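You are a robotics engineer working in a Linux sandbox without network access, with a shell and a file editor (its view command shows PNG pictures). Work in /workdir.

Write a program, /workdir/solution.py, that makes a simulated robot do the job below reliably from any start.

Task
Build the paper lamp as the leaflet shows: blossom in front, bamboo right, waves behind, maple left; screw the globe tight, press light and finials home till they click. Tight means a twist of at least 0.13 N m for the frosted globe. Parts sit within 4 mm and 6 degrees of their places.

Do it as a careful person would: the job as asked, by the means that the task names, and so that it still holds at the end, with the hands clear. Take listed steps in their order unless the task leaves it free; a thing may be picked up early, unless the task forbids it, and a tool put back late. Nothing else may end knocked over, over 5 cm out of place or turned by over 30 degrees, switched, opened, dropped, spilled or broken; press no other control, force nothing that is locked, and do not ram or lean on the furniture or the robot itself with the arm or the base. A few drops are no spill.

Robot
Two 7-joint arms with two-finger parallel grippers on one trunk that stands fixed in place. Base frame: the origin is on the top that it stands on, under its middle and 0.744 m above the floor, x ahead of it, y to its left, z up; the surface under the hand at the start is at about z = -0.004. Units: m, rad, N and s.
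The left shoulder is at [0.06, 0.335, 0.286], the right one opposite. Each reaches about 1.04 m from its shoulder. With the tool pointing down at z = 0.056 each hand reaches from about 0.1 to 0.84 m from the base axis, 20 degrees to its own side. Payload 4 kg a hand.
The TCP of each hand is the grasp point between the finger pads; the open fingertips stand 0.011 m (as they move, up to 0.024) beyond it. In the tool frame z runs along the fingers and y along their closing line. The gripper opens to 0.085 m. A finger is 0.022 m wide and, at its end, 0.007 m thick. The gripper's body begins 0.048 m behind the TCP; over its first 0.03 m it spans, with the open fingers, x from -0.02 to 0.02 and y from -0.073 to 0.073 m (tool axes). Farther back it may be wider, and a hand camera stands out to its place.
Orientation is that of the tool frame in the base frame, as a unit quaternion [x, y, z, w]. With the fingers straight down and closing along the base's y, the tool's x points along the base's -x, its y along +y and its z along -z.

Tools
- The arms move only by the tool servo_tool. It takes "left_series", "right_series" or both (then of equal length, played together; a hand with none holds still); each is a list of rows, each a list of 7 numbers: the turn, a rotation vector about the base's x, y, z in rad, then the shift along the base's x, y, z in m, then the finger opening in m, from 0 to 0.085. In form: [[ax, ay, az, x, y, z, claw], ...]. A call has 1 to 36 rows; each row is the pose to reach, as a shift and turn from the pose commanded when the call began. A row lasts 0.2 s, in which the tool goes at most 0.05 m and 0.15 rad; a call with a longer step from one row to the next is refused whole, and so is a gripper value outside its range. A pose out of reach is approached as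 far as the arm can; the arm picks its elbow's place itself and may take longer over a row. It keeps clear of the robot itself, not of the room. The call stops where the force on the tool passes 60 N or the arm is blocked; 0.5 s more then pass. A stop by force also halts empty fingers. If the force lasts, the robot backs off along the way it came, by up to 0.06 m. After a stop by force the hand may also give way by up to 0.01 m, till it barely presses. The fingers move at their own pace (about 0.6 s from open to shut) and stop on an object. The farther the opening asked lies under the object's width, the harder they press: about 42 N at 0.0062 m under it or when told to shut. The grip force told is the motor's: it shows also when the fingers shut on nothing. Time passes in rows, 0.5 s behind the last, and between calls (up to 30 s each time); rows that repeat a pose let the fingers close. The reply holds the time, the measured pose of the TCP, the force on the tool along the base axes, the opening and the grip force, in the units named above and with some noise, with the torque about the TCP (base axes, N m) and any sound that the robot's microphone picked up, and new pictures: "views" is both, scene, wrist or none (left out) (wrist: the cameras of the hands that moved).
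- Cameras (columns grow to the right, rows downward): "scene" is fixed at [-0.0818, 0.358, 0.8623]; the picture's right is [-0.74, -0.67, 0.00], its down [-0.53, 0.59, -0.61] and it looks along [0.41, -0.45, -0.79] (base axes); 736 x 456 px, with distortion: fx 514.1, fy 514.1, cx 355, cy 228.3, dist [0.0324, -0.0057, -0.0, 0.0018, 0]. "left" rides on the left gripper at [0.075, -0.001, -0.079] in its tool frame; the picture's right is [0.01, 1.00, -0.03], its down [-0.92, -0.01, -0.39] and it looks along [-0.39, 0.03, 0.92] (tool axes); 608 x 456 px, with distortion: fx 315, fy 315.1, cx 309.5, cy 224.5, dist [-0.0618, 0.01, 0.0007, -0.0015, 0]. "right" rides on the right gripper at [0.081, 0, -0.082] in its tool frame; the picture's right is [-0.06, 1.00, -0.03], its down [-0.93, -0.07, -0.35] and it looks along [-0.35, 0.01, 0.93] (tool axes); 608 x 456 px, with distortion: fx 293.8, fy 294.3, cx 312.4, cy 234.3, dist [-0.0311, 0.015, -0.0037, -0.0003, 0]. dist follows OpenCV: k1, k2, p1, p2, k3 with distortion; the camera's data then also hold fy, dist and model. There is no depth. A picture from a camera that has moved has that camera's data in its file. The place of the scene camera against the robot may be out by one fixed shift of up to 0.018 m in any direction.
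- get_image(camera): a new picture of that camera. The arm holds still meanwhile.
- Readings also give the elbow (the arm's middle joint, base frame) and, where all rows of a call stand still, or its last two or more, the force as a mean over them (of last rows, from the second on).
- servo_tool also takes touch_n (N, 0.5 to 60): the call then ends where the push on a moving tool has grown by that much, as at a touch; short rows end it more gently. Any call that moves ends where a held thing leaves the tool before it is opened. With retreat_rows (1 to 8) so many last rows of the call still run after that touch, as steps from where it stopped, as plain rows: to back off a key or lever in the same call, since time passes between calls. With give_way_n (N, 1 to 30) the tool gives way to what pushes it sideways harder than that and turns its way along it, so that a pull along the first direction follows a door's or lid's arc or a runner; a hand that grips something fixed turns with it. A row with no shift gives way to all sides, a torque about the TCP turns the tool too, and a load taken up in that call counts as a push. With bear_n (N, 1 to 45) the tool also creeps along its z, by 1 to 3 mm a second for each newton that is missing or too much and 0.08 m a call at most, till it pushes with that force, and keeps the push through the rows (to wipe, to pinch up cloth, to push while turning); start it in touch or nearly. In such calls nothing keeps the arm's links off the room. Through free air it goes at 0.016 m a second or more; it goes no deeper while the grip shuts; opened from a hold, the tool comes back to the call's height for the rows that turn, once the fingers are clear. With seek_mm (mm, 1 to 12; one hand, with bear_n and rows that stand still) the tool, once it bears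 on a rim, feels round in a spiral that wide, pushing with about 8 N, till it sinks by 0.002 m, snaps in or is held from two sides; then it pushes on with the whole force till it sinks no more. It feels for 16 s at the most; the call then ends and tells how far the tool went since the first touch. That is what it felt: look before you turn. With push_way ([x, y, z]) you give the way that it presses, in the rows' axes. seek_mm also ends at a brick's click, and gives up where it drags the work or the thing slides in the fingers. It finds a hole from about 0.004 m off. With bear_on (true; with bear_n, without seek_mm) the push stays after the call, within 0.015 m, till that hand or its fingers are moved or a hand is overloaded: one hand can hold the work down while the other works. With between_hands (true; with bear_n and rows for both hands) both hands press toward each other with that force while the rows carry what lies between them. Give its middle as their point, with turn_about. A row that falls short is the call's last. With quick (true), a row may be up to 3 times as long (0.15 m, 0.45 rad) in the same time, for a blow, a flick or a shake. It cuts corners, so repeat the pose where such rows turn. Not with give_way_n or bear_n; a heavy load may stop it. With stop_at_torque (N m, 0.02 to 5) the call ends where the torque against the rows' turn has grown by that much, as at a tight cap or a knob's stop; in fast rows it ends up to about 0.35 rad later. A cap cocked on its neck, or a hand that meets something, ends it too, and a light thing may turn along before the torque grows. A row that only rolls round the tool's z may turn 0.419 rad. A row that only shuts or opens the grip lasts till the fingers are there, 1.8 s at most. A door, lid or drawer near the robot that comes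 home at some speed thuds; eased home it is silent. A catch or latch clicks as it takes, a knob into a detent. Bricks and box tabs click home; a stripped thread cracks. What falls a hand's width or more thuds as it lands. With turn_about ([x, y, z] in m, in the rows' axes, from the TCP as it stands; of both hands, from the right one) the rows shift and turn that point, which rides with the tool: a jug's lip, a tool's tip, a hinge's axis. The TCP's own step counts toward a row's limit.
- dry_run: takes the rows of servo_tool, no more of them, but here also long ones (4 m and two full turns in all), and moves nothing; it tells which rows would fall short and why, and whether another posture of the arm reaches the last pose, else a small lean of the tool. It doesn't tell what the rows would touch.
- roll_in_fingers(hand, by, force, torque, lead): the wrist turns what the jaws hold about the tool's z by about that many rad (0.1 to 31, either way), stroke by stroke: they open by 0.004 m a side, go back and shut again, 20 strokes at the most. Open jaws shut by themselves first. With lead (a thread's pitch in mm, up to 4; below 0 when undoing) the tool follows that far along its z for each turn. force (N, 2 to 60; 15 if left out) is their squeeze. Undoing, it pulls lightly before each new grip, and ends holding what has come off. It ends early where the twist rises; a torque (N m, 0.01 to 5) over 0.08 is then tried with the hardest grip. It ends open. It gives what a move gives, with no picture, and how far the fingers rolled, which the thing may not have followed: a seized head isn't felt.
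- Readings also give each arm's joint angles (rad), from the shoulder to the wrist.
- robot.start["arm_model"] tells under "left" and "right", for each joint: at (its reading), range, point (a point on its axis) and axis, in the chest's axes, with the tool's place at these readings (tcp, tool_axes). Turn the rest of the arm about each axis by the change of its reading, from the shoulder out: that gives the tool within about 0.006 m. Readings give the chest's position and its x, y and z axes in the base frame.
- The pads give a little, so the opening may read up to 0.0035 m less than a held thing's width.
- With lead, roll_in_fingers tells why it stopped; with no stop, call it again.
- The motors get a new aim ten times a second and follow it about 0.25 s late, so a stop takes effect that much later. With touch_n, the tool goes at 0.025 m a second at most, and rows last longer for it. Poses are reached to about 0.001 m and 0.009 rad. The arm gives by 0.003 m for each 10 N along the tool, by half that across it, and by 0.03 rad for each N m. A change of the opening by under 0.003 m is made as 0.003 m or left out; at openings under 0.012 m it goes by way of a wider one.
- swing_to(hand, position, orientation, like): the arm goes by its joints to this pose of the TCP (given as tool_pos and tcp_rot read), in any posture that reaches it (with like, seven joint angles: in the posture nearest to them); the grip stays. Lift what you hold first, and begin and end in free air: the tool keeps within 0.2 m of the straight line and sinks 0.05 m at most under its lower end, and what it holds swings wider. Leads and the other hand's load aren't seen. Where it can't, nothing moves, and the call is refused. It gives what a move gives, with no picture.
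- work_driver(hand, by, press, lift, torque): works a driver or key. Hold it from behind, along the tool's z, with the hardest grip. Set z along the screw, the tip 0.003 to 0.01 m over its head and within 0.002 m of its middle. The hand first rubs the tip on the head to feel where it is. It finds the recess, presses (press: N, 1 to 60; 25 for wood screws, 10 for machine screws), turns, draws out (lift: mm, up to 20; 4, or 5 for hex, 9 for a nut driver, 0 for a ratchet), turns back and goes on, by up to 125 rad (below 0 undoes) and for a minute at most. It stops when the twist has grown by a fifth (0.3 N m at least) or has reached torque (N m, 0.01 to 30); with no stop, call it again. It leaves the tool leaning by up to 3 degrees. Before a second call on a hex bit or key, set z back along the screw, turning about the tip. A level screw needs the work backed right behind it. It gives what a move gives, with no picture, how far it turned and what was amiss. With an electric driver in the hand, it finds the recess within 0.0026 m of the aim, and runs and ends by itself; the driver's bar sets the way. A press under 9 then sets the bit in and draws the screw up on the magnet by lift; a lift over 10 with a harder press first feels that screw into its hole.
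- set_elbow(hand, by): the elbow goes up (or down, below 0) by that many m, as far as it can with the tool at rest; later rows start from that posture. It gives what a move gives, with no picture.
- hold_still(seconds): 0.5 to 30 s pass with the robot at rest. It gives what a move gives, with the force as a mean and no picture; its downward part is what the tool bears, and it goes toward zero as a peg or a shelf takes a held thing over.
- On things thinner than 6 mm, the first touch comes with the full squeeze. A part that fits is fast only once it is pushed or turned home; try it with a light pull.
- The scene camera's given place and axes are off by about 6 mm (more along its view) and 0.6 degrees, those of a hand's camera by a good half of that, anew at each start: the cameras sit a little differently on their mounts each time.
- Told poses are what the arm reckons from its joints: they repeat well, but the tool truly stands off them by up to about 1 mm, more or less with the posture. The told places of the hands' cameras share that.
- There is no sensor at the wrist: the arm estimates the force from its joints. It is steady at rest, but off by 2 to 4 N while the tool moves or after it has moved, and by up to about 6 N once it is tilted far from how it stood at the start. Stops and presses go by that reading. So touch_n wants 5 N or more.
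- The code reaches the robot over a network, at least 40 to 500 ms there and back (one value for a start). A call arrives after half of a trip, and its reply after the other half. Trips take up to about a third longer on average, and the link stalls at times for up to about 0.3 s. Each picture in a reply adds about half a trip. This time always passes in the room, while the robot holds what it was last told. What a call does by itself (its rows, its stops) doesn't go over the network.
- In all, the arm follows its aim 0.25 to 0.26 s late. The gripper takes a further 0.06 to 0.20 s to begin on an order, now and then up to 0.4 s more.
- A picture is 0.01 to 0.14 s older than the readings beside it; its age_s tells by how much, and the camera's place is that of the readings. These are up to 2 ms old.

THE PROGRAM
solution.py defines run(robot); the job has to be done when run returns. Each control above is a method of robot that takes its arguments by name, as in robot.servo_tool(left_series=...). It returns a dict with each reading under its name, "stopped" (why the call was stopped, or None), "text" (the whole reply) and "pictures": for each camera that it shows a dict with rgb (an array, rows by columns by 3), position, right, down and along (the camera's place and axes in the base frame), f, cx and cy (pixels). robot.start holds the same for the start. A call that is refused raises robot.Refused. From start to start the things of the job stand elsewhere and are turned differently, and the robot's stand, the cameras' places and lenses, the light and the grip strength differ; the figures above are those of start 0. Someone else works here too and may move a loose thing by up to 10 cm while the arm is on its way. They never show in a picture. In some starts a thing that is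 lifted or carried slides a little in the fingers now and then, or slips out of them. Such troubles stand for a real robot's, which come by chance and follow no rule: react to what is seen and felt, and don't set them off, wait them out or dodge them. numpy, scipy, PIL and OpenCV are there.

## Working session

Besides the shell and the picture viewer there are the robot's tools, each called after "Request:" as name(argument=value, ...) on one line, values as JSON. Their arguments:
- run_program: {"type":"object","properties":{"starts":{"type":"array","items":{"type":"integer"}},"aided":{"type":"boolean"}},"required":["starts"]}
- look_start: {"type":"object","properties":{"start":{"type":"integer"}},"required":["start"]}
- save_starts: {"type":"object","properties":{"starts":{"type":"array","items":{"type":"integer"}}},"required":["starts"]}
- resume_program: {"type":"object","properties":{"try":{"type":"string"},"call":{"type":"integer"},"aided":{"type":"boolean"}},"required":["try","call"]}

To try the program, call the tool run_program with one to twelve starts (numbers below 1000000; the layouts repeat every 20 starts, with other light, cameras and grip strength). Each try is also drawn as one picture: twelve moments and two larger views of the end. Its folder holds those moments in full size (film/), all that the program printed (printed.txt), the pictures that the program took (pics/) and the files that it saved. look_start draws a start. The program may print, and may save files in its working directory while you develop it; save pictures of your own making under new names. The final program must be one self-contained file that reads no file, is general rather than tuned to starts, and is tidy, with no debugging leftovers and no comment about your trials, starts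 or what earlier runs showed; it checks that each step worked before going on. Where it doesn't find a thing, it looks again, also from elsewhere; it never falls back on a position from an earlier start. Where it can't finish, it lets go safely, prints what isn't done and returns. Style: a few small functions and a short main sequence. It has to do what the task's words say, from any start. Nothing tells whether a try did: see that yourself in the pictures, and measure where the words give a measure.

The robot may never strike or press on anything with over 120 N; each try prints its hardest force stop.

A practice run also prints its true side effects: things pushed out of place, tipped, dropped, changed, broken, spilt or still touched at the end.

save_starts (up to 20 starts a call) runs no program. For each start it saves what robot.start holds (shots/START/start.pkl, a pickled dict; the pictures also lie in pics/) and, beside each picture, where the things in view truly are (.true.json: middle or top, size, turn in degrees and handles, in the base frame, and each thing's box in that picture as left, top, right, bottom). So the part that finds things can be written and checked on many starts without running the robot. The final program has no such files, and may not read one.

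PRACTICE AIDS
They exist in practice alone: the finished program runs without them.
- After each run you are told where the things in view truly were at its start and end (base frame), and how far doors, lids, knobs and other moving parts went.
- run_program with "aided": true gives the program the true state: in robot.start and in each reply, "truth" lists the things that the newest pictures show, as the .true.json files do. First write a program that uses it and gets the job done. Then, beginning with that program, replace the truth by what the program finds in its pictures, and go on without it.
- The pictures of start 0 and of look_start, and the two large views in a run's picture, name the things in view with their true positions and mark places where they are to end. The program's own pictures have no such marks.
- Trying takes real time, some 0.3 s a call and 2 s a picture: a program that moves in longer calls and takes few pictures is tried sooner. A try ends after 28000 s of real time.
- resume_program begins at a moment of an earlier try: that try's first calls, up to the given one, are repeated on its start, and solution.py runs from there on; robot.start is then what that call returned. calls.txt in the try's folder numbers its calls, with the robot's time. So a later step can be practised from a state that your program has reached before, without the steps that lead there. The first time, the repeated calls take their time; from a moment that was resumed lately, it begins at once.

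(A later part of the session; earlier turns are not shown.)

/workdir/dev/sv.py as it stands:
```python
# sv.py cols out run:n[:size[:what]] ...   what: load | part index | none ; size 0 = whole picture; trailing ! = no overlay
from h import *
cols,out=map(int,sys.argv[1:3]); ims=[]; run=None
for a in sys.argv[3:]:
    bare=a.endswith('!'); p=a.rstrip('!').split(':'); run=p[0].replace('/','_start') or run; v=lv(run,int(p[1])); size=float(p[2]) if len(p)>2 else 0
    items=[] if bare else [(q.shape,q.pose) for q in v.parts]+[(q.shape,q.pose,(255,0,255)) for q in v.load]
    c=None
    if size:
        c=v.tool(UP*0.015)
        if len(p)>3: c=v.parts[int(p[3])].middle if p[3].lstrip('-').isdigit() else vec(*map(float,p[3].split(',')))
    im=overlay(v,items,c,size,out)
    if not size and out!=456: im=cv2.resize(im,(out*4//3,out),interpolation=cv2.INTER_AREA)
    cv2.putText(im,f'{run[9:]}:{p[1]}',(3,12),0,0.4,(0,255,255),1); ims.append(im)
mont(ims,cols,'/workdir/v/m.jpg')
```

Request:
run_program(starts=[300,301,302,303,304,305,307,308,309,310,211,319], aided=true)

```text
start 300: the program ran to its end; ended at 2499 s after 1037 calls; force stops 0; side effects: none; picture: runs/022_start300/film.png
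truly, at the start (base frame, m): lamp base middle [0.282, -0.054, 0.011], turned -92.0 degrees; grooved post middle [0.409, 0.184, 0.087], turned 104.0 degrees; grooved post middle [0.422, 0.131, 0.087], turned 103.0 degrees; grooved post middle [0.337, 0.166, 0.087], turned 104.0 degrees; grooved post middle [0.326, 0.101, 0.087], turned 118.0 degrees; lacquered slat middle [0.317, -0.378, 0.018], turned 101.0 degrees; blossom panel middle [0.438, -0.355, 0.052], turned -79.0 degrees; lacquered slat middle [0.293, -0.258, 0.018], turned 101.0 degrees; bamboo panel middle [0.414, -0.234, 0.052], turned 101.0 degrees; lacquered slat middle [0.358, -0.386, 0.018], turned 97.0 degrees; wave panel middle [0.521, -0.339, 0.052], turned -79.0 degrees; lacquered slat middle [0.347, -0.247, 0.018], turned -79.0 degrees; maple panel middle [0.496, -0.219, 0.052], turned 101.0 degrees; top frame middle [0.348, 0.27, 0.025], turned 103.0 degrees; battery light middle [0.267, 0.22, 0.03], turned 94.0 degrees; frosted globe middle [0.255, 0.271, 0.028], turned 167.0 degrees
truly, at the end (base frame, m): lamp base middle [0.282, -0.053, 0.011], turned -92.0 degrees; grooved post middle [0.231, -0.101, 0.091], turned 178.0 degrees; grooved post middle [0.235, -0.002, 0.091], turned 88.0 degrees; grooved post middle [0.33, -0.105, 0.091], turned -2.0 degrees; grooved post middle [0.334, -0.005, 0.091], turned 178.0 degrees; lacquered slat middle [0.233, -0.051, 0.042], turned 88.0 degrees; blossom panel middle [0.233, -0.051, 0.108], turned -92.0 degrees; lacquered slat middle [0.332, -0.055, 0.042], turned 88.0 degrees; bamboo panel middle [0.281, -0.103, 0.108], turned -2.0 degrees; lacquered slat middle [0.281, -0.103, 0.042], turned -2.0 degrees; wave panel middle [0.332, -0.055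, 0.108], turned -93.0 degrees; lacquered slat middle [0.284, -0.004, 0.042], turned 178.0 degrees; maple panel middle [0.285, -0.004, 0.108], turned -2.0 degrees; top frame middle [0.283, -0.053, 0.181], turned 88.0 degrees; battery light middle [0.282, -0.053, 0.034], turned -138.0 degrees; frosted globe middle [0.282, -0.053, 0.078], turned 116.0 degrees
Stopped: the finial did not click home. Not done: finial (1), finial (2), finial (3)

start 301: the program ran to its end; ended at 1567 s after 697 calls; force stops 0; side effects: none; picture: runs/022_start301/film.png
truly, at the start (base frame, m): lamp base middle [0.283, 0.028, 0.007], turned -93.0 degrees; grooved post middle [0.425, 0.226, 0.08], turned 97.0 degrees; grooved post middle [0.432, 0.174, 0.08], turned 97.0 degrees; grooved post middle [0.354, 0.217, 0.08], turned 97.0 degrees; grooved post middle [0.361, 0.165, 0.08], turned 97.0 degrees; lacquered slat middle [0.343, -0.287, 0.014], turned 112.0 degrees; blossom panel middle [0.453, -0.243, 0.047], turned -68.0 degrees; lacquered slat middle [0.299, -0.178, 0.014], turned 112.0 degrees; bamboo panel middle [0.41, -0.134, 0.047], turned -68.0 degrees; lacquered slat middle [0.406, -0.263, 0.014], turned 108.0 degrees; wave panel middle [0.528, -0.213, 0.047], turned -68.0 degrees; lacquered slat middle [0.348, -0.159, 0.014], turned 112.0 degrees; maple panel middle [0.484, -0.104, 0.047], turned -68.0 degrees; top frame middle [0.376, 0.315, 0.021], turned 96.0 degrees; battery light middle [0.269, 0.342, 0.026], turned -47.0 degrees; frosted globe middle [0.273, 0.2, 0.015], turned -69.0 degrees
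truly, at the end (base frame, m): lamp base middle [0.284, 0.029, 0.007], turned -93.0 degrees; grooved post middle [0.234, -0.016, 0.084], turned 177.0 degrees; grooved post middle [0.239, 0.079, 0.084], turned 87.0 degrees; grooved post middle [0.329, -0.021, 0.084], turned -3.0 degrees; lacquered slat middle [0.281, -0.019, 0.037], turned -3.0 degrees; blossom panel middle [0.237, 0.031, 0.1], turned -93.0 degrees; lacquered slat middle [0.237, 0.031, 0.037], turned 87.0 degrees; bamboo panel middle [0.282, -0.019, 0.1], turned -3.0 degrees; wave panel middle [0.331, 0.026, 0.1], turned 88.0 degrees; lacquered slat middle [0.286, 0.076, 0.037], turned 177.0 degrees; maple panel middle [0.286, 0.076, 0.1], turned 177.0 degrees; top frame middle [0.283, 0.029, 0.17], turned -93.0 degrees; battery light middle [0.284, 0.028, 0.03], turned -178.0 degrees; frosted globe middle [0.284, 0.028, 0.071], turned -101.0 degrees; brass finial middle [0.239, 0.078, 0.167], turned -60.0 degrees; brass finial middle [0.329, -0.021, 0.167], turned 95.0 degrees

start 302: the program ran to its end; ended at 2356 s after 982 calls; force stops 0; side effects: none; picture: runs/022_start302/film.png
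truly, at the start (base frame, m): lamp base middle [0.259, -0.101, 0.009], turned -83.0 degrees; grooved post middle [0.408, 0.069, 0.083], turned 88.0 degrees; grooved post middle [0.407, 0.017, 0.083], turned 88.0 degrees; grooved post middle [0.337, 0.071, 0.083], turned 88.0 degrees; grooved post middle [0.335, 0.019, 0.083], turned 88.0 degrees; lacquered slat middle [0.277, -0.381, 0.016], turned 96.0 degrees; blossom panel middle [0.379, -0.376, 0.049], turned -82.0 degrees; lacquered slat middle [0.228, -0.268, 0.016], turned 97.0 degrees; bamboo panel middle [0.363, -0.259, 0.049], turned -82.0 degrees; lacquered slat middle [0.313, -0.385, 0.016], turned 98.0 degrees; wave panel middle [0.46, -0.365, 0.049], turned -82.0 degrees; lacquered slat middle [0.269, -0.273, 0.016], turned 116.0 degrees; maple panel middle [0.442, -0.249, 0.049], turned 98.0 degrees; top frame middle [0.374, 0.165, 0.023], turned -90.0 degrees; battery light middle [0.263, 0.062, 0.018], turned 105.0 degrees; frosted globe middle [0.258, 0.171, 0.017], turned -130.0 degrees
truly, at the end (base frame, m): lamp base middle [0.261, -0.101, 0.009], turned -83.0 degrees; grooved post middle [0.22, -0.154, 0.087], turned 7.0 degrees; grooved post middle [0.208, -0.06, 0.087], turned -173.0 degrees; grooved post middle [0.314, -0.143, 0.087], turned -173.0 degrees; grooved post middle [0.302, -0.048, 0.087], turned 7.0 degrees; lacquered slat middle [0.308, -0.095, 0.039], turned 97.0 degrees; blossom panel middle [0.214, -0.106, 0.102], turned 97.0 degrees; lacquered slat middle [0.214, -0.106, 0.039], turned 97.0 degrees; bamboo panel middle [0.267, -0.149, 0.102], turned -173.0 degrees; lacquered slat middle [0.256, -0.054, 0.039], turned -173.0 degrees; wave panel middle [0.308, -0.095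, 0.102], turned -83.0 degrees; lacquered slat middle [0.267, -0.148, 0.039], turned 7.0 degrees; maple panel middle [0.256, -0.054, 0.102], turned 7.0 degrees; top frame middle [0.261, -0.102, 0.173], turned -83.0 degrees; frosted globe middle [0.261, -0.101, 0.073], turned 112.0 degrees; brass finial middle [0.212, -0.072, 0.167], turned 117.0 degrees
Stopped: the finial was not found. Not done: finial (3)

start 303: the program ran to its end; ended at 2471 s after 834 calls; force stops 0; side effects: none; picture: runs/022_start303/film.png
truly, at the start (base frame, m): lamp base middle [0.331, -0.07, 0.016], turned -89.0 degrees; grooved post middle [0.512, 0.11, 0.097], turned 87.0 degrees; grooved post middle [0.509, 0.052, 0.097], turned 87.0 degrees; grooved post middle [0.432, 0.114, 0.097], turned 87.0 degrees; grooved post middle [0.43, 0.056, 0.097], turned 87.0 degrees; lacquered slat middle [0.243, -0.379, 0.023], turned 89.0 degrees; blossom panel middle [0.392, -0.379, 0.059], turned -93.0 degrees; lacquered slat middle [0.267, -0.242, 0.023], turned 87.0 degrees; bamboo panel middle [0.399, -0.248, 0.059], turned -93.0 degrees; lacquered slat middle [0.307, -0.389, 0.023], turned 87.0 degrees; wave panel middle [0.482, -0.384, 0.059], turned -93.0 degrees; lacquered slat middle [0.312, -0.246, 0.023], turned 89.0 degrees; maple panel middle [0.488, -0.253, 0.059], turned -93.0 degrees; top frame middle [0.478, 0.223, 0.03], turned 87.0 degrees; battery light middle [0.369, 0.245, 0.025], turned -60.0 degrees; frosted globe middle [0.353, 0.14, 0.024], turned 77.0 degrees
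truly, at the end (base frame, m): lamp base middle [0.331, -0.07, 0.016], turned -89.0 degrees; grooved post middle [0.278, -0.124, 0.101], turned -179.0 degrees; grooved post middle [0.276, -0.017, 0.101], turned -89.0 degrees; grooved post middle [0.385, -0.122, 0.101], turned -179.0 degrees; grooved post middle [0.383, -0.015, 0.101], turned 91.0 degrees; lacquered slat middle [0.33, -0.017, 0.048], turned -179.0 degrees; blossom panel middle [0.277, -0.07, 0.119], turned -89.0 degrees; bamboo panel middle [0.331, -0.123, 0.119], turned -179.0 degrees; lacquered slat middle [0.332, -0.123, 0.048], turned 1.0 degrees; wave panel middle [0.384, -0.068, 0.119], turned -89.0 degrees; lacquered slat middle [0.278, -0.071, 0.048], turned 91.0 degrees; maple panel middle [0.329, -0.015, 0.119], turned -178.0 degrees; top frame middle [0.48, 0.236, 0.033], turned 86.0 degrees; brass finial middle [0.314, 0.274, 0.018], turned -74.0 degrees; brass finial middle [0.286, 0.203, 0.018], turned -82.0 degrees; brass finial middle [0.3, 0.079, 0.018], turned 133.0 degrees
Stopped: the frame did not go in. Not done: frame (0), finial (0), finial (1), finial (2), finial (3)

start 304: the program ran to its end; ended at 1424 s after 665 calls; force stops 0; side effects: none; picture: runs/022_start304/film.png
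truly, at the start (base frame, m): lamp base middle [0.227, -0.058, 0.012], turned 4.0 degrees; grooved post middle [0.411, 0.139, 0.092], turned 95.0 degrees; grooved post middle [0.415, 0.082, 0.092], turned 95.0 degrees; grooved post middle [0.333, 0.132, 0.092], turned 95.0 degrees; grooved post middle [0.338, 0.075, 0.092], turned 95.0 degrees; lacquered slat middle [0.208, -0.35, 0.019], turned 94.0 degrees; blossom panel middle [0.337, -0.34, 0.055], turned -86.0 degrees; lacquered slat middle [0.198, -0.222, 0.019], turned 94.0 degrees; bamboo panel middle [0.329, -0.212, 0.055], turned 94.0 degrees; lacquered slat middle [0.243, -0.338, 0.019], turned 93.0 degrees; wave panel middle [0.425, -0.333, 0.055], turned -86.0 degrees; lacquered slat middle [0.255, -0.217, 0.019], turned 94.0 degrees; maple panel middle [0.416, -0.205, 0.055], turned -86.0 degrees; top frame middle [0.361, 0.239, 0.026], turned 95.0 degrees; battery light middle [0.261, 0.246, 0.032], turned -72.0 degrees; frosted globe middle [0.257, 0.098, 0.02], turned -134.0 degrees
truly, at the end (base frame, m): lamp base middle [0.226, -0.058, 0.012], turned 4.0 degrees; grooved post middle [0.178, -0.113, 0.096], turned -176.0 degrees; grooved post middle [0.171, -0.01, 0.096], turned 93.0 degrees; grooved post middle [0.281, -0.107, 0.096], turned 3.0 degrees; grooved post middle [0.275, -0.003, 0.096], turned -86.0 degrees; lacquered slat middle [0.223, -0.006, 0.044], turned -177.0 degrees; blossom panel middle [0.174, -0.061, 0.113], turned -87.0 degrees; lacquered slat middle [0.278, -0.055, 0.044], turned 94.0 degrees; bamboo panel middle [0.23, -0.11, 0.113], turned 4.0 degrees; lacquered slat middle [0.174, -0.062, 0.044], turned -86.0 degrees; wave panel middle [0.278, -0.055, 0.113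], turned -86.0 degrees; lacquered slat middle [0.23, -0.11, 0.044], turned 4.0 degrees; maple panel middle [0.223, -0.006, 0.113], turned -177.0 degrees; top frame middle [0.226, -0.058, 0.19], turned -86.0 degrees; battery light middle [0.226, -0.058, 0.036], turned -17.0 degrees; frosted globe middle [0.226, -0.058, 0.081], turned -45.0 degrees

start 305: the program ran to its end; ended at 1191 s after 536 calls; force stops 5, the hardest at 79 N; side effects: none; picture: runs/022_start305/film.png
truly, at the start (base frame, m): lamp base middle [0.344, -0.097, 0.01], turned -88.0 degrees; grooved post middle [0.44, 0.127, 0.087], turned 100.0 degrees; grooved post middle [0.421, 0.071, 0.087], turned 85.0 degrees; grooved post middle [0.367, 0.114, 0.087], turned 100.0 degrees; grooved post middle [0.376, 0.06, 0.087], turned -169.0 degrees; lacquered slat middle [0.335, -0.405, 0.017], turned 105.0 degrees; blossom panel middle [0.455, -0.372, 0.052], turned -75.0 degrees; lacquered slat middle [0.302, -0.286, 0.017], turned 105.0 degrees; bamboo panel middle [0.535, -0.35, 0.052], turned 105.0 degrees; lacquered slat middle [0.369, -0.397, 0.017], turned 98.0 degrees; wave panel middle [0.421, -0.253, 0.052], turned 105.0 degrees; lacquered slat middle [0.333, -0.271, 0.017], turned 100.0 degrees; maple panel middle [0.503, -0.231, 0.052], turned 105.0 degrees; top frame middle [0.385, 0.218, 0.024], turned -170.0 degrees; battery light middle [0.279, 0.218, 0.03], turned -43.0 degrees; frosted globe middle [0.319, 0.077, 0.018], turned 44.0 degrees
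truly, at the end (base frame, m): lamp base middle [0.345, -0.097, 0.01], turned -88.0 degrees; grooved post middle [0.296, -0.148, 0.091], turned -88.0 degrees; grooved post middle [0.293, -0.048, 0.091], turned -88.0 degrees; grooved post middle [0.396, -0.145, 0.091], turned 2.0 degrees; grooved post middle [0.393, -0.046, 0.091], turned -178.0 degrees; lacquered slat middle [0.346, -0.147, 0.041], turned 2.0 degrees; blossom panel middle [0.295, -0.098, 0.108], turned -89.0 degrees; lacquered slat middle [0.343, -0.047, 0.041], turned 1.0 degrees; bamboo panel middle [0.345, -0.146, 0.108], turned -179.0 degrees; lacquered slat middle [0.295, -0.098, 0.041], turned 92.0 degrees; wave panel middle [0.357, -0.27, 0.013], turned 106.0 degrees; lacquered slat middle [0.394, -0.095, 0.041], turned 92.0 degrees; maple panel middle [0.503, -0.231, 0.052], turned 105.0 degrees; top frame middle [0.385, 0.218, 0.024], turned -170.0 degrees; battery light middle [0.345, -0.097, 0.034], turned -71.0 degrees; frosted globe middle [0.344, -0.097, 0.078], turned 159.0 degrees
Stopped: the right hand did not get where it should. Not done: panel (waves), panel (maple), frame (0), finial (0), finial (1), finial (2), finial (3)

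start 307: the program ran to its end; ended at 2117 s after 993 calls; force stops 0; side effects: none; picture: runs/022_start307/film.png
truly, at the start (base frame, m): lamp base middle [0.237, -0.143, 0.009], turned -76.0 degrees; grooved post middle [0.374, 0.107, 0.081], turned 108.0 degrees; grooved post middle [0.392, 0.058, 0.081], turned 110.0 degrees; grooved post middle [0.308, 0.083, 0.081], turned 110.0 degrees; grooved post middle [0.326, 0.035, 0.081], turned 110.0 degrees; lacquered slat middle [0.341, -0.39, 0.016], turned 115.0 degrees; blossom panel middle [0.441, -0.359, 0.048], turned -66.0 degrees; lacquered slat middle [0.298, -0.276, 0.016], turned 127.0 degrees; bamboo panel middle [0.393, -0.254, 0.048], turned -66.0 degrees; lacquered slat middle [0.381, -0.386, 0.016], turned -66.0 degrees; wave panel middle [0.513, -0.326, 0.048], turned -66.0 degrees; lacquered slat middle [0.336, -0.262, 0.016], turned 116.0 degrees; maple panel middle [0.466, -0.221, 0.048], turned -66.0 degrees; top frame middle [0.308, 0.182, 0.022], turned 110.0 degrees; battery light middle [0.197, 0.176, 0.018], turned 14.0 degrees; frosted globe middle [0.233, 0.131, 0.025], turned 162.0 degrees
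truly, at the end (base frame, m): lamp base middle [0.237, -0.143, 0.009], turned -77.0 degrees; grooved post middle [0.272, -0.086, 0.085], turned -167.0 degrees; grooved post middle [0.181, -0.107, 0.085], turned -167.0 degrees; grooved post middle [0.293, -0.178, 0.085], turned 13.0 degrees; grooved post middle [0.202, -0.199, 0.085], turned 13.0 degrees; lacquered slat middle [0.192, -0.154, 0.038], turned 103.0 degrees; blossom panel middle [0.192, -0.154, 0.1], turned -77.0 degrees; bamboo panel middle [0.248, -0.188, 0.1], turned 12.0 degrees; wave panel middle [0.283, -0.133, 0.1], turned -77.0 degrees; lacquered slat middle [0.227, -0.097, 0.038], turned 13.0 degrees; maple panel middle [0.227, -0.097, 0.1], turned -167.0 degrees; top frame middle [0.237, -0.143, 0.17], turned 103.0 degrees; brass finial middle [0.106, 0.196, 0.005], turned 0.0 degrees; brass finial middle [0.198, 0.082, 0.011], turned 161.0 degrees; brass finial middle [0.177, 0.037, 0.011], turned -64.0 degrees; brass finial middle [0.214, -0.01, 0.011], turned -170.0 degrees
Stopped: the finial did not click home. Not done: finial (0), finial (1), finial (2), finial (3)

start 308: the program ran to its end; ended at 1371 s after 596 calls; force stops 0; side effects: none; picture: runs/022_start308/film.png
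truly, at the start (base frame, m): lamp base middle [0.326, -0.196, 0.006], turned -163.0 degrees; grooved post middle [0.491, -0.008, 0.078], turned 95.0 degrees; grooved post middle [0.496, -0.059, 0.078], turned 95.0 degrees; grooved post middle [0.421, -0.015, 0.078], turned 95.0 degrees; grooved post middle [0.426, -0.066, 0.078], turned 95.0 degrees; lacquered slat middle [0.238, -0.536, 0.013], turned 94.0 degrees; blossom panel middle [0.355, -0.527, 0.045], turned -86.0 degrees; lacquered slat middle [0.229, -0.42, 0.013], turned -86.0 degrees; bamboo panel middle [0.346, -0.411, 0.045], turned -86.0 degrees; lacquered slat middle [0.272, -0.524, 0.013], turned 90.0 degrees; wave panel middle [0.434, -0.521, 0.045], turned -86.0 degrees; lacquered slat middle [0.281, -0.416, 0.013], turned -86.0 degrees; maple panel middle [0.424, -0.406, 0.045], turned 94.0 degrees; top frame middle [0.446, 0.082, 0.019], turned 95.0 degrees; battery light middle [0.33, 0.113, 0.025], turned 157.0 degrees; frosted globe middle [0.379, -0.058, 0.014], turned 113.0 degrees
truly, at the end (base frame, m): lamp base middle [0.325, -0.195, 0.006], turned -163.0 degrees; grooved post middle [0.266, -0.164, 0.082], turned -163.0 degrees; grooved post middle [0.293, -0.254, 0.082], turned 107.0 degrees; grooved post middle [0.356, -0.137, 0.082], turned -73.0 degrees; grooved post middle [0.383, -0.227, 0.082], turned 107.0 degrees; lacquered slat middle [0.28, -0.208, 0.035], turned 107.0 degrees; blossom panel middle [0.354, -0.527, 0.045], turned -86.0 degrees; lacquered slat middle [0.338, -0.24, 0.035], turned 17.0 degrees; bamboo panel middle [0.345, -0.411, 0.045], turned -86.0 degrees; lacquered slat middle [0.28, -0.209, 0.065], turned 107.0 degrees; wave panel middle [0.433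, -0.521, 0.045], turned -86.0 degrees; lacquered slat middle [0.37, -0.182, 0.035], turned -73.0 degrees; maple panel middle [0.424, -0.406, 0.045], turned 94.0 degrees; top frame middle [0.445, 0.082, 0.019], turned 95.0 degrees; battery light middle [0.325, -0.195, 0.028], turned -48.0 degrees; frosted globe middle [0.325, -0.195, 0.069], turned -20.0 degrees
Stopped: the slat was not found. Not done: slat (maple), panel (blossom), panel (bamboo), panel (waves), panel (maple), frame (0), finial (0), finial (1), finial (2), finial (3)

start 309: the program ran to its end; ended at 1418 s after 708 calls; force stops 0; side effects: none; picture: runs/022_start309/film.png
truly, at the start (base frame, m): lamp base middle [0.256, -0.104, 0.005], turned -89.0 degrees; grooved post middle [0.447, 0.053, 0.077], turned 78.0 degrees; grooved post middle [0.437, 0.003, 0.077], turned 78.0 degrees; grooved post middle [0.378, 0.068, 0.077], turned 78.0 degrees; grooved post middle [0.368, 0.017, 0.077], turned 78.0 degrees; lacquered slat middle [0.177, -0.39, 0.011], turned 83.0 degrees; blossom panel middle [0.28, -0.406, 0.044], turned -98.0 degrees; lacquered slat middle [0.18, -0.274, 0.011], turned 82.0 degrees; bamboo panel middle [0.297, -0.29, 0.044], turned -98.0 degrees; lacquered slat middle [0.226, -0.402, 0.011], turned 83.0 degrees; wave panel middle [0.358, -0.417, 0.044], turned 82.0 degrees; lacquered slat middle [0.232, -0.281, 0.011], turned 82.0 degrees; maple panel middle [0.375, -0.301, 0.044], turned 82.0 degrees; top frame middle [0.423, 0.148, 0.018], turned 74.0 degrees; battery light middle [0.334, 0.171, 0.023], turned -126.0 degrees; frosted globe middle [0.289, 0.151, 0.012], turned 113.0 degrees
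truly, at the end (base frame, m): lamp base middle [0.265, -0.104, 0.005], turned -88.0 degrees; grooved post middle [0.219, -0.153, 0.081], turned 2.0 degrees; grooved post middle [0.217, -0.059, 0.081], turned 92.0 degrees; grooved post middle [0.314, -0.15, 0.081], turned 2.0 degrees; grooved post middle [0.311, -0.055, 0.081], turned 92.0 degrees; lacquered slat middle [0.218, -0.106, 0.034], turned 92.0 degrees; blossom panel middle [0.218, -0.106, 0.096], turned -88.0 degrees; lacquered slat middle [0.264, -0.057, 0.034], turned -178.0 degrees; bamboo panel middle [0.267, -0.151, 0.096], turned -178.0 degrees; lacquered slat middle [0.267, -0.151, 0.034], turned 2.0 degrees; wave panel middle [0.312, -0.103, 0.096], turned 92.0 degrees; maple panel middle [0.264, -0.057, 0.096], turned 2.0 degrees; top frame middle [0.265, -0.104, 0.166], turned 92.0 degrees; battery light middle [0.265, -0.104, 0.027], turned -170.0 degrees; frosted globe middle [0.265, -0.104, 0.068], turned 22.0 degrees; brass finial middle [0.217, -0.059, 0.163], turned -160.0 degrees

start 310: the program ran to its end; ended at 358 s after 142 calls; force stops 0; side effects: none; picture: runs/022_start310/film.png
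truly, at the start (base frame, m): lamp base middle [0.295, -0.068, 0.015], turned -73.0 degrees; grooved post middle [0.412, 0.155, 0.098], turned 105.0 degrees; grooved post middle [0.428, 0.097, 0.098], turned 105.0 degrees; grooved post middle [0.334, 0.134, 0.098], turned 105.0 degrees; grooved post middle [0.349, 0.076, 0.098], turned 105.0 degrees; lacquered slat middle [0.325, -0.386, 0.023], turned 107.0 degrees; blossom panel middle [0.454, -0.347, 0.06], turned -73.0 degrees; lacquered slat middle [0.286, -0.258, 0.023], turned 107.0 degrees; bamboo panel middle [0.414, -0.219, 0.06], turned 107.0 degrees; lacquered slat middle [0.381, -0.369, 0.023], turned -73.0 degrees; wave panel middle [0.542, -0.32, 0.06], turned -73.0 degrees; lacquered slat middle [0.343, -0.241, 0.023], turned 107.0 degrees; maple panel middle [0.503, -0.192, 0.06], turned -73.0 degrees; top frame middle [0.344, 0.248, 0.03], turned 105.0 degrees; battery light middle [0.216, 0.244, 0.025], turned 137.0 degrees; frosted globe middle [0.26, 0.171, 0.034], turned -77.0 degrees
truly, at the end (base frame, m): lamp base middle [0.295, -0.068, 0.015], turned -73.0 degrees; grooved post middle [0.412, 0.154, 0.098], turned 105.0 degrees; grooved post middle [0.428, 0.097, 0.098], turned 105.0 degrees; grooved post middle [0.334, 0.134, 0.098], turned 105.0 degrees; grooved post middle [0.349, 0.076, 0.098], turned 105.0 degrees; lacquered slat middle [0.325, -0.386, 0.023], turned 107.0 degrees; blossom panel middle [0.454, -0.347, 0.06], turned -73.0 degrees; lacquered slat middle [0.286, -0.258, 0.023], turned 107.0 degrees; bamboo panel middle [0.414, -0.219, 0.06], turned 107.0 degrees; lacquered slat middle [0.381, -0.369, 0.023], turned -73.0 degrees; wave panel middle [0.542, -0.32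, 0.06], turned -73.0 degrees; lacquered slat middle [0.343, -0.241, 0.023], turned 107.0 degrees; maple panel middle [0.503, -0.192, 0.06], turned -73.0 degrees; top frame middle [0.344, 0.248, 0.03], turned 105.0 degrees; battery light middle [0.183, 0.246, 0.025], turned 53.0 degrees; frosted globe middle [0.26, 0.171, 0.034], turned -77.0 degrees
Stopped: no hand can get at the light. Not done: light (0), globe (0), post (0), post (1), post (2), post (3), slat (blossom), slat (bamboo), slat (waves), slat (maple), panel (blossom), panel (bamboo), panel (waves), panel (maple), frame (0), finial (0), finial (1), finial (2), finial (3)

start 211: the program ran to its end; ended at 1448 s after 675 calls; force stops 0; side effects: none; picture: runs/022_start211/film.png
truly, at the start (base frame, m): lamp base middle [0.258, -0.203, 0.011], turned -98.0 degrees; grooved post middle [0.444, 0.007, 0.084], turned 93.0 degrees; grooved post middle [0.447, -0.045, 0.084], turned 93.0 degrees; grooved post middle [0.349, -0.014, 0.084], turned 103.0 degrees; grooved post middle [0.376, -0.049, 0.084], turned 93.0 degrees; lacquered slat middle [0.239, -0.53, 0.018], turned 93.0 degrees; blossom panel middle [0.373, -0.522, 0.05], turned -89.0 degrees; lacquered slat middle [0.236, -0.423, 0.018], turned 88.0 degrees; bamboo panel middle [0.369, -0.404, 0.05], turned 91.0 degrees; lacquered slat middle [0.285, -0.537, 0.018], turned 78.0 degrees; wave panel middle [0.454, -0.52, 0.05], turned -89.0 degrees; lacquered slat middle [0.304, -0.406, 0.018], turned 91.0 degrees; maple panel middle [0.451, -0.402, 0.05], turned -89.0 degrees; top frame middle [0.402, 0.1, 0.024], turned 93.0 degrees; battery light middle [0.301, 0.112, 0.03], turned -88.0 degrees; frosted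 globe middle [0.298, 0.026, 0.018], turned -73.0 degrees
truly, at the end (base frame, m): lamp base middle [0.258, -0.203, 0.011], turned -98.0 degrees; grooved post middle [0.204, -0.242, 0.088], turned -9.0 degrees; grooved post middle [0.218, -0.149, 0.088], turned -98.0 degrees; grooved post middle [0.311, -0.163, 0.088], turned -98.0 degrees; grooved post middle [0.298, -0.257, 0.088], turned -8.0 degrees; lacquered slat middle [0.211, -0.195, 0.04], turned -98.0 degrees; blossom panel middle [0.211, -0.195, 0.103], turned -99.0 degrees; bamboo panel middle [0.251, -0.25, 0.103], turned -9.0 degrees; lacquered slat middle [0.25, -0.25, 0.04], turned -9.0 degrees; wave panel middle [0.305, -0.21, 0.103], turned -99.0 degrees; lacquered slat middle [0.265, -0.156, 0.04], turned 171.0 degrees; maple panel middle [0.265, -0.156, 0.103], turned 171.0 degrees; top frame middle [0.257, -0.203, 0.174], turned -98.0 degrees; battery light middle [0.258, -0.203, 0.034], turned -58.0 degrees; frosted globe middle [0.258, -0.203, 0.075], turned -13.0 degrees; brass finial middle [0.298, -0.257, 0.171], turned -58.0 degrees

start 319: the program ran to its end; ended at 1504 s after 655 calls; force stops 0; side effects: none; picture: runs/022_start319/film.png
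truly, at the start (base frame, m): lamp base middle [0.29, -0.029, 0.007], turned -80.0 degrees; grooved post middle [0.432, 0.203, 0.08], turned 105.0 degrees; grooved post middle [0.445, 0.153, 0.08], turned 105.0 degrees; grooved post middle [0.337, 0.187, 0.08], turned 106.0 degrees; grooved post middle [0.377, 0.135, 0.08], turned 105.0 degrees; lacquered slat middle [0.308, -0.333, 0.014], turned 97.0 degrees; blossom panel middle [0.425, -0.318, 0.047], turned -83.0 degrees; lacquered slat middle [0.274, -0.21, 0.014], turned 90.0 degrees; bamboo panel middle [0.503, -0.308, 0.047], turned 97.0 degrees; lacquered slat middle [0.34, -0.318, 0.014], turned 107.0 degrees; wave panel middle [0.489, -0.192, 0.047], turned -83.0 degrees; lacquered slat middle [0.344, -0.211, 0.014], turned 97.0 degrees; maple panel middle [0.409, -0.202, 0.047], turned -83.0 degrees; top frame middle [0.373, 0.285, 0.021], turned 105.0 degrees; battery light middle [0.27, 0.23, 0.016], turned 158.0 degrees; frosted globe middle [0.281, 0.154, 0.015], turned 166.0 degrees
truly, at the end (base frame, m): lamp base middle [0.289, -0.027, 0.007], turned -81.0 degrees; grooved post middle [0.251, -0.081, 0.084], turned 9.0 degrees; grooved post middle [0.235, 0.012, 0.084], turned -171.0 degrees; grooved post middle [0.344, -0.066, 0.084], turned 99.0 degrees; grooved post middle [0.329, 0.027, 0.084], turned -81.0 degrees; lacquered slat middle [0.336, -0.019, 0.037], turned -81.0 degrees; blossom panel middle [0.243, -0.034, 0.099], turned -81.0 degrees; lacquered slat middle [0.243, -0.034, 0.037], turned 99.0 degrees; bamboo panel middle [0.298, -0.073, 0.099], turned 9.0 degrees; lacquered slat middle [0.297, -0.073, 0.037], turned -171.0 degrees; wave panel middle [0.336, -0.019,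 0.099], turned -81.0 degrees; maple panel middle [0.282, 0.02, 0.099], turned -171.0 degrees; top frame middle [0.289, -0.027, 0.17], turned 99.0 degrees; frosted globe middle [0.29, -0.027, 0.071], turned 5.0 degrees; brass finial middle [0.086, 0.275, 0.004], turned -122.0 degrees; brass finial middle [0.251, -0.08, 0.166], turned 13.0 degrees
Stopped: no hand can get at the finial. Not done: finial (3)
```

```bash
cd /workdir
for s in 300 307; do echo == $s; dev/lg 022/$s | awk "/STEP \('frame'/,0" | grep -v 'swing\|refit\|STATE' | cut -c1-110 | sed 's/  */ /g' | head -56 | paste - - ; done
```

```text
== 300
1070 #125 STEP ('frame', 0)	1070 #125 PLAN frame [.349 .270 .025] 1.584 left [.0 .0 -1.0] .000 -> [.281 -.053 .162]
1104 #129 base .397 [.254 -.474 .001] err[-.519 .141 .081] -2.123	1107 #130 base .368 [-.104 -.053 .003] err[-.623 .088 .083] -2.037
1107 #130 load frame [-.501 .000 .499] err[-.352 -.237 .450]	1107 #130 pin 0 .394 [.055 .103 -.001]
1107 #130 pin 1 .440 [.331 -.390 -.009]	1107 #130 pin 2 .258 [.321 .356 -.007]
1107 #130 pin 3 .237 [1.0 .3 -.0]	1111 #130 sink [.1 .5 -6.9]
1113 #130 > l [.282 -.055 .212] F [.4 .1 .8] TOUCH	1113 #130 lower [.5 -.8 1.8]
1120 #132 base .391 [.075 .131 .075] err[-.549 .219 .158] -2.045	1120 #132 BUILT frame [.407 .389 .227 .105] [-.057 -.169 .156] err[.451 .219 .115] cpu 55.952
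1120 #132 STEP ('finial', 0)	1120 #132 PLAN finial [.272 .108 .013] 8.518 left [.0 .0 -1.0] .000 -> [.329 -.105 .170]
1144 #136 base .306 [-.227 -.613 .029] err[-.8 -.4 .2] -2.139	1146 #137 base .327 [-.201 .219 .063] err[-1.0 -.2 .3] -2.145
1146 #137 load finial [-1.0 .0 1.0] -	1151 #137 > l [.329 -.106 .204] F [.000 -.600 .100] TOUCH
1151 #137 sink [-.088 -.573 -.011]	1168 #137 > l [.329 -.108 .204] F [-.9 .3 7.9] went: [-.0004, -.0009, .0]
1168 #137 sink [.1 -2.3 -.1]	1186 #137 > l [.334 -.108 .204] F [-1.3 .5 8.6] went: [.006, -.0001, .0]
1186 #137 sink [5.7 -2.3 .1]	1186 #137 RETRY the finial did not go in
1189 #138 base .312 [.623 .397 .025] err[-.353 .222 .275] -2.203	1191 #139 base .333 [.270 -.018 .032] err[-.083 .204 .306] -2.040
1191 #139 load finial [-1.0 .0 1.0] -	1196 #139 sink [.3 -.3 -7.3]
1197 #139 > l [.332 -.107 .196] F [.5 -.8 1.6] TOUCH	1197 #139 lower [.7 -2.1 2.6]
1199 #139 press 25 [333.2 -109.8 194.8] [-.2 .2 25.1]	1201 #139 press 35 [334.2 -111.1 191.4] [.2 1.4 33.4]
1203 #139 press 45 [334.9 -111.7 191.2] [-1.1 3.9 45.3]	1205 #139 press 45 [334.9 -111.5 191.2] [-.2 3.2 43.8]
1205 #139 RETRY the finial did not click home	1209 #140 base .321 [-.400 -.146 .021] err[-.483 .057 .327] -2.410
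1211 #141 base .338 [.117 .066 .015] err[-.365 .123 .342] -2.307	1211 #141 load finial [-2.0 .0 -1.0] -
1216 #141 sink [-.2 -.6 -7.2]	1217 #141 > l [.332 -.108 .192] F [-1.3 -.1 2.3] TOUCH
1217 #141 lower [.6 -1.6 .4]	1219 #141 press 25 [334.1 -110.6 191.5] [-1.9 1.5 24.3]
1221 #141 press 35 [334.5 -111.2 191.3] [-3.0 3.0 35.4]	1223 #141 press 45 [334.7 -111.6 191.3] [-3.5 4.4 45.0]
1225 #141 press 45 [334.6 -111.6 191.3] [-3.3 4.1 43.4]	1225 #141 RETRY the finial did not click home
1229 #142 base .310 [.147 -.257 .002] err[-.218 -.134 .344] -2.405	1231 #143 base .329 [.016 .124 .030] err[-.203 -.010 .374] -2.370
1231 #143 load finial [-.499 .000 .501] -	1236 #143 sink [.2 -.4 -7.5]
1237 #143 > l [.332 -.106 .192] F [.2 -.8 2.1] TOUCH	1237 #143 lower [1.2 -2.1 .1]
1239 #143 press 25 [333.2 -108.0 191.5] [-.2 .6 23.6]	1241 #143 press 35 [333.8 -109.3 191.5] [-.7 1.5 34.7]
== 307
1024 #135 STEP ('frame', 0)	1024 #135 PLAN frame [.309 .182 .022] 1.570 left [.0 .0 -1.0] .000 -> [.235 -.144 .152]
1054 #139 base .318 [1.4 .2 .0] err[.2 -1.4 .9] 13.809	1055 #140 base .336 [.113 .394 .006] err[.3 -1.0 .9] 13.726
1055 #140 load frame [-.5 .0 1.0] err[.7 -.3 1.1]	1055 #140 pin 0 .554 [.557 -.323 .008]
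1055 #140 pin 1 .511 [.4 1.1 .0]	1055 #140 pin 2 .208 [-.060 .509 -.003]
1055 #140 pin 3 .311 [-.6 1.7 .0]	1059 #140 sink [-.5 .5 -7.0]
1061 #140 > l [.236 -.143 .199] F [-.5 1.4 1.9] TOUCH	1061 #140 lower [.1 -.9 2.6]
1064 #141 base .308 [-.106 .521 .039] err[.2 -.5 1.0] 13.644	1064 #141 BUILT frame [.320 .300 .157 .060] [-.156 .310 .513] err[.191 -.455 -.613] cpu 57.285
1064 #141 STEP ('finial', 0)	1064 #141 PLAN finial [.197 .091 .011] 7.997 left [.0 .0 -1.0] .000 -> [.292 -.177 .159]
1085 #145 base .280 [-.084 .149 .039] err[.1 -.3 1.0] 13.442	1086 #146 base .261 [-.018 .120 .144] err[.1 -.2 1.2] 13.434
1086 #146 load finial [-.000 .000 -.500] -	1090 #146 sink [.2 -.2 -6.4]
1092 #146 > l [.293 -.179 .185] F [-.3 .3 2.7] TOUCH	1092 #146 lower [1.0 -2.5 2.6]
1093 #146 press 25 [294.8 -181.3 184.2] [-1.0 .5 24.6]	1095 #146 press 35 [294.6 -183.1 180.4] [-1.1 2.0 35.1]
1097 #146 press 45 [294.8 -183.5 180.4] [-1.6 3.1 45.4]	1099 #146 press 45 [294.8 -183.6 180.4] [-1.6 2.9 43.9]
1099 #146 RETRY the finial did not click home	1101 #147 base .283 [.7 -.0 .0] err[.8 -.2 1.2] 13.647
1103 #148 base .279 [-.071 .196 .136] err[.7 .0 1.3] 13.594	1103 #148 load finial [-1.5 .0 -2.0] -
1107 #148 > l [.291 -.178 .190] F [.5 1.9 3.6] TOUCH	1107 #148 sink [.6 -1.1 -1.5]
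1124 #148 > l [.292 -.179 .189] F [-.6 .5 10.5] went: [.0006, .0003, -.0001]	1124 #148 sink [1.5 -2.0 -1.8]
1141 #148 > l [.291 -.172 .189] F [-1.6 -1.5 9.2] went: [-.0006, .0061, .0]	1141 #148 sink [1.2 4.2 -1.7]
1141 #148 RETRY the finial did not go in	1143 #149 base .286 [.343 .088 .041] err[1.1 .1 1.4] 13.934
1145 #150 base .270 [-.065 -.088 .112] err[1.0 .0 1.5] 14.045	1145 #150 load finial [.5 .0 -1.0] -
1149 #150 > l [.292 -.176 .189] F [-.4 .5 1.0] TOUCH	1149 #150 sink [.2 -1.5 -2.7]
1166 #150 > l [.293 -.178 .181] F [-.9 .3 9.5] went: [.0008, -.0001, .0]	1166 #150 sink [1.6 -3.1 -10.1]
1168 #150 > l [.294 -.180 .181] F [-.1 .9 2.4] TOUCH	1168 #150 lower [2.6 -4.9 .6]
1170 #150 press 25 [295.0 -181.7 180.5] [-.4 3.3 25.0]	1171 #150 press 35 [295.1 -182.8 180.5] [-.5 4.8 34.0]
1173 #150 press 45 [295.3 -183.8 180.3] [-1.1 6.8 44.4]	1175 #150 press 45 [295.4 -183.9 180.2] [-2.0 6.5 44.5]
1175 #150 RETRY the finial did not click home	1177 #151 base .280 [-.1 -.8 .0] err[.9 -.7 1.5] 13.267
1182 #152 base .283 [-.038 .000 .122] err[.8 -.7 1.7] 13.338	1182 #152 load finial [.5 .0 -1.0] -
1186 #152 sink [-.1 -.5 -2.4]	1202 #152 > l [.293 -.179 .189] F [-1.5 -.3 8.7] went: [.0013, .0003, .0]
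```

```bash
cd /workdir; for s in 300 301 302 303 304 305 307 308 309 310 211 319; do echo -n "== $s: "; dev/lg 022/$s 'RETRY|MISHAP' | sed 's/^[0-9]* //; s/ the / /g; s/RETRY/R/; s/MISHAP/M/' | awk '{n=$1; $1=""; if($0!=p){printf "%s %s%s", (c>1?" x"c";":";"), n, $0; c=0} p=$0; c++} END{print " x"c}' | cut -c1-700; done
```

```text
== 300: ; #19 M light was not where it had been; #137 R finial did not go in; #139 R finial did not click home x4; #145 M finial did not click home; #158 R finial did not click home; #160 R finial did not go in x3; #166 R finial did not click home; #166 M finial did not click home; #172 R finial did not click home x5; #180 M finial did not click home; #186 R finial did not click home x2; #190 R finial did not go in; #192 R finial did not click home x2; #194 M finial did not click home; #200 R finial did not click home x2; #204 R finial did not go in x2; #208 R finial did not click home; #208 M finial did not click home; #214 R finial did not click home; #216 R finial did not bear where it should x4;
== 301: ; #142 R finial did not go in; #162 M finial lies differently x2
== 302: ; #27 M light was not where it had been; #47 R globe did not go in; #81 M slat was not where it had been; #161 R finial did not go in x6; #196 M finial did not go in; #202 R finial did not go in x3; #210 M finial does not show in its place; #222 M finial was not found x4
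== 303: ; #135 R frame did not go in x5; #143 M frame did not go in; #149 R frame did not bear where it should x5; #157 M frame did not bear where it should; #160 M frame lies differently; #165 R frame did not go in x5; #173 M frame did not go in; #179 R frame did not go in x5; #187 M frame did not go in; #193 R frame did not go in x5; #201 M frame did not go in x1
== 304: ; #87 M right hand did not get where it should x1
== 305: ; #34 M globe was not where it had been; #111 M panel slipped out of fingers x2; #141 M right hand did not get where it should x5
== 307: ; #106 R panel caught on a post x3; #146 R finial did not click home; #148 R finial did not go in; #150 R finial did not click home; #152 R finial did not go in; #154 R finial did not click home; #154 M finial did not click home; #160 R finial did not click home x5; #168 M finial did not click home; #174 R finial did not click home x5; #182 M finial did not click home; #188 R finial did not click home; #190 R finial did not go in x3; #196 R finial did not click home; #196 M finial did not click home; #202 R finial did not click home; #204 R finial did not go in x2; #208 R finial did not click home x2; #210 M finial did not click home; #216 R finial did not click home; #218 R finial did not g
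== 308: ; #27 M globe lies differently; #63 R post did not go in x2; #76 M slat does not show in its place; #117 M slat was not found x6
== 309: ; #25 M right hand did not get where it should; #34 R globe did not go in; #129 R panel caught on a post x1
== 310: ; #19 M right hand did not get where it should x3; #31 M light was not where it had been; #35 M no hand can get at light x2
== 211:  x
== 319: ; #80 M slat slipped out of fingers; #169 M no hand can get at finial x6
```

```bash
cd /workdir
for d in runs/021* runs/022*; do s=${d##*/}; dev/lg ${s/_start//} | awk "/STEP \('finial'/,0" | grep -E 'lower|press|snap' | sed 's/  */ /g' | awk -v s=$s 'BEGIN{printf "%s:",s} /snap/{printf " *%s",$4; next} /lower/{if(n++<9)printf " L%s,%s,%s",$4,$5,$6} /press/{if(n<10)printf " p%s",$4} END{print ""}'; done; dev/lg 022/300 | grep -B12 -A12 'finial \[[^]]*\]$' | grep -v 'swing\|refit\|STATE' | cut -c1-110 | sed 's/  */ /g' | paste - -
```

```text
021_start206: L[1.2,-1.6,.9] *l p25 L[1.5,-.9,1.5] *l p25 L[1.2,-.6,1.4] *l p25 L[.9,-1.2,.6] *l p25
021_start208:
021_start209:
021_start211:
021_start212: *l L[.9,-.6,.6] *r L[1.0,1.3,1.0] *l L[.516,-.639,-.524] *r L[.2,.7,-.8]
021_start213: *l L[.233,.319,.184] *l L[.524,-.106,.183] *l L[-.065,-.610,-.437]
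021_start214: *r L[1.8,.5,1.7] *l L[-.1,-.7,.8] *l L[.5,-.4,.7]
021_start215: L[.8,-1.3,1.3] *l p25 L[1.3,-2.0,.7] *l p25 L[.9,.1,3.1] *r p25 L[.5,1.1,1.9] *r p25
021_start216: L[.3,-1.9,1.5] p25 *l p35 L[1.1,-1.1,.6] p25 *l p35 L[.6,-1.6,2.1] p25 *l p35 L[.5,.8,1.8] *r p25
021_start217: L[.8,-1.4,1.1] p25 *l p35 L[1.5,-1.2,2.6] p25 *l p35 L[5.8,4.1,.6] p25 p35 *r p45 L[1.2,-1.6,.6] p25 *l p35
021_start218: L[1.3,-2.1,2.3] *l p25 L[1.2,1.3,.3] *r p25 *l L[.7,-.4,1.0] L[.6,-.8,1.9] *l p25
021_start219:
022_start211: L[.5,-.0,1.8] *r p25 L[.5,-1.5,.4] p25 *l p35 L[1.0,-1.9,-.4] p25 *l p35 L[.2,-.2,1.7] *r p25
022_start300: L[.7,-2.1,2.6] p25 p35 p45 p45 L[.6,-1.6,.4] p25 p35 p45 p45 L[1.2,-2.1,.1] p25 p35 p45 p45 L[.5,-2.0,.3] p25 p35 p45 p45 L[.9,-.9,1.2] p25 *l p35 L[.6,.7,2.6] p25 p35 p45 p45 L[1.1,1.0,-.7] p25 p35 p45 p45 L[1.3,1.8,1.0] p25 p35 p45 p45 L[2.2,.8,7.5] p25 p35 p45 p45
022_start301: *r L[-.3,.3,-1.1] *r L[-.0,2.2,-.1] *l L[1.4,-.8,.7] *l L[.8,-1.2,1.2]
022_start302: *l L[-.3,-.9,.4] *r L[.4,1.2,-.9] *l L[1.0,-5.5,-.8] L[3.5,-6.6,.8] p25 p35 p45 *r p45
022_start303:
022_start304: L[.3,.6,1.3] p25 *r p35 *r L[.8,1.0,-.6] L[.1,-.5,1.3] *l p25 *r L[.5,-.1,-.8]
022_start305:
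022_start307: L[1.0,-2.5,2.6] p25 p35 p45 p45 L[2.6,-4.9,.6] p25 p35 p45 p45 L[.7,-1.8,.2] p25 p35 p45 p45 L[.2,-1.9,1.5] p25 p35 p45 p45 L[.6,-2.3,.7] p25 p35 p45 p45 L[6.4,-5.3,.4] p25 p35 p45 p45 L[-.1,-1.6,.4] p25 p35 p45 p45 L[3.1,-7.4,.4] p25 p35 p45 p45 L[.6,-2.2,1.2] p25 p35 p45 p45
022_start308:
022_start309: L[1.3,-1.8,.9] *l p25 L[-.1,-1.2,2.5] p25 *l p35 L[.7,-2.2,1.4] *l p25 L[.5,-1.7,1.5] p25 *l p35
022_start310:
022_start319: L[.8,-1.0,.1] p25 *l p35 L[1.3,1.2,2.0] p25 *r p35 L[.6,.5,1.9] p25 *r p35
1280 #146 PLAN finial [.273 .107 .012] 8.770 left [.0 .0 -1.0] .000 -> [.330 -.105 .170]	1305 #150 base .284 [-.316 .487 .008] err[-.155 .574 .383] -2.011
1307 #151 base .271 [-.189 -.020 -.021] err[-.344 .554 .362] -2.015	1307 #151 load finial [-1.5 .0 .5] -
1312 #151 sink [.3 .0 -6.5]	1314 #151 > l [.331 -.106 .195] F [.2 -1.4 .5] TOUCH
1314 #151 lower [.9 -.9 1.2]	1316 #151 press 25 [333.5 -109.2 194.3] [-1.5 -.1 24.6]
1318 #151 > l [.333 -.110 .191] F [-2.8 1.1 32.8] heard: snap	1318 #151 press 35 [332.5 -110.0 190.8] [-2.8 1.1 32.8]
1318 #151 finial [2.9 -5.3 -3.1]	1326 #153 base .260 [.265 .054 .081] err[-.079 .608 .443] -2.105
1326 #153 BUILT finial [.298 .200 .192 .089] [-.195 -.366 .183] - cpu 63.081	1326 #153 STEP ('finial', 1)
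1326 #153 PLAN finial [.169 .159 .018] 8.919 right [.0 .0 -1.0] .000 -> [.333 -.006 .170]	1388 #157 base .337 [-.383 .019 .018] err[-.463 .627 .462] -1.824
1390 #158 base .352 [-.025 .035 .043] err[-.487 .662 .505] -1.877	1390 #158 load finial [.0 .0 1.0] -
```

```bash
cd /workdir/dev; python3 sv.py 3 400 022/307:146:0.09 022/307:148:0.09 022/307:150:0.09 022/302:161:0.09 022/302:163:0.09 022/303:135:0.2
```

```text
(no output)
```

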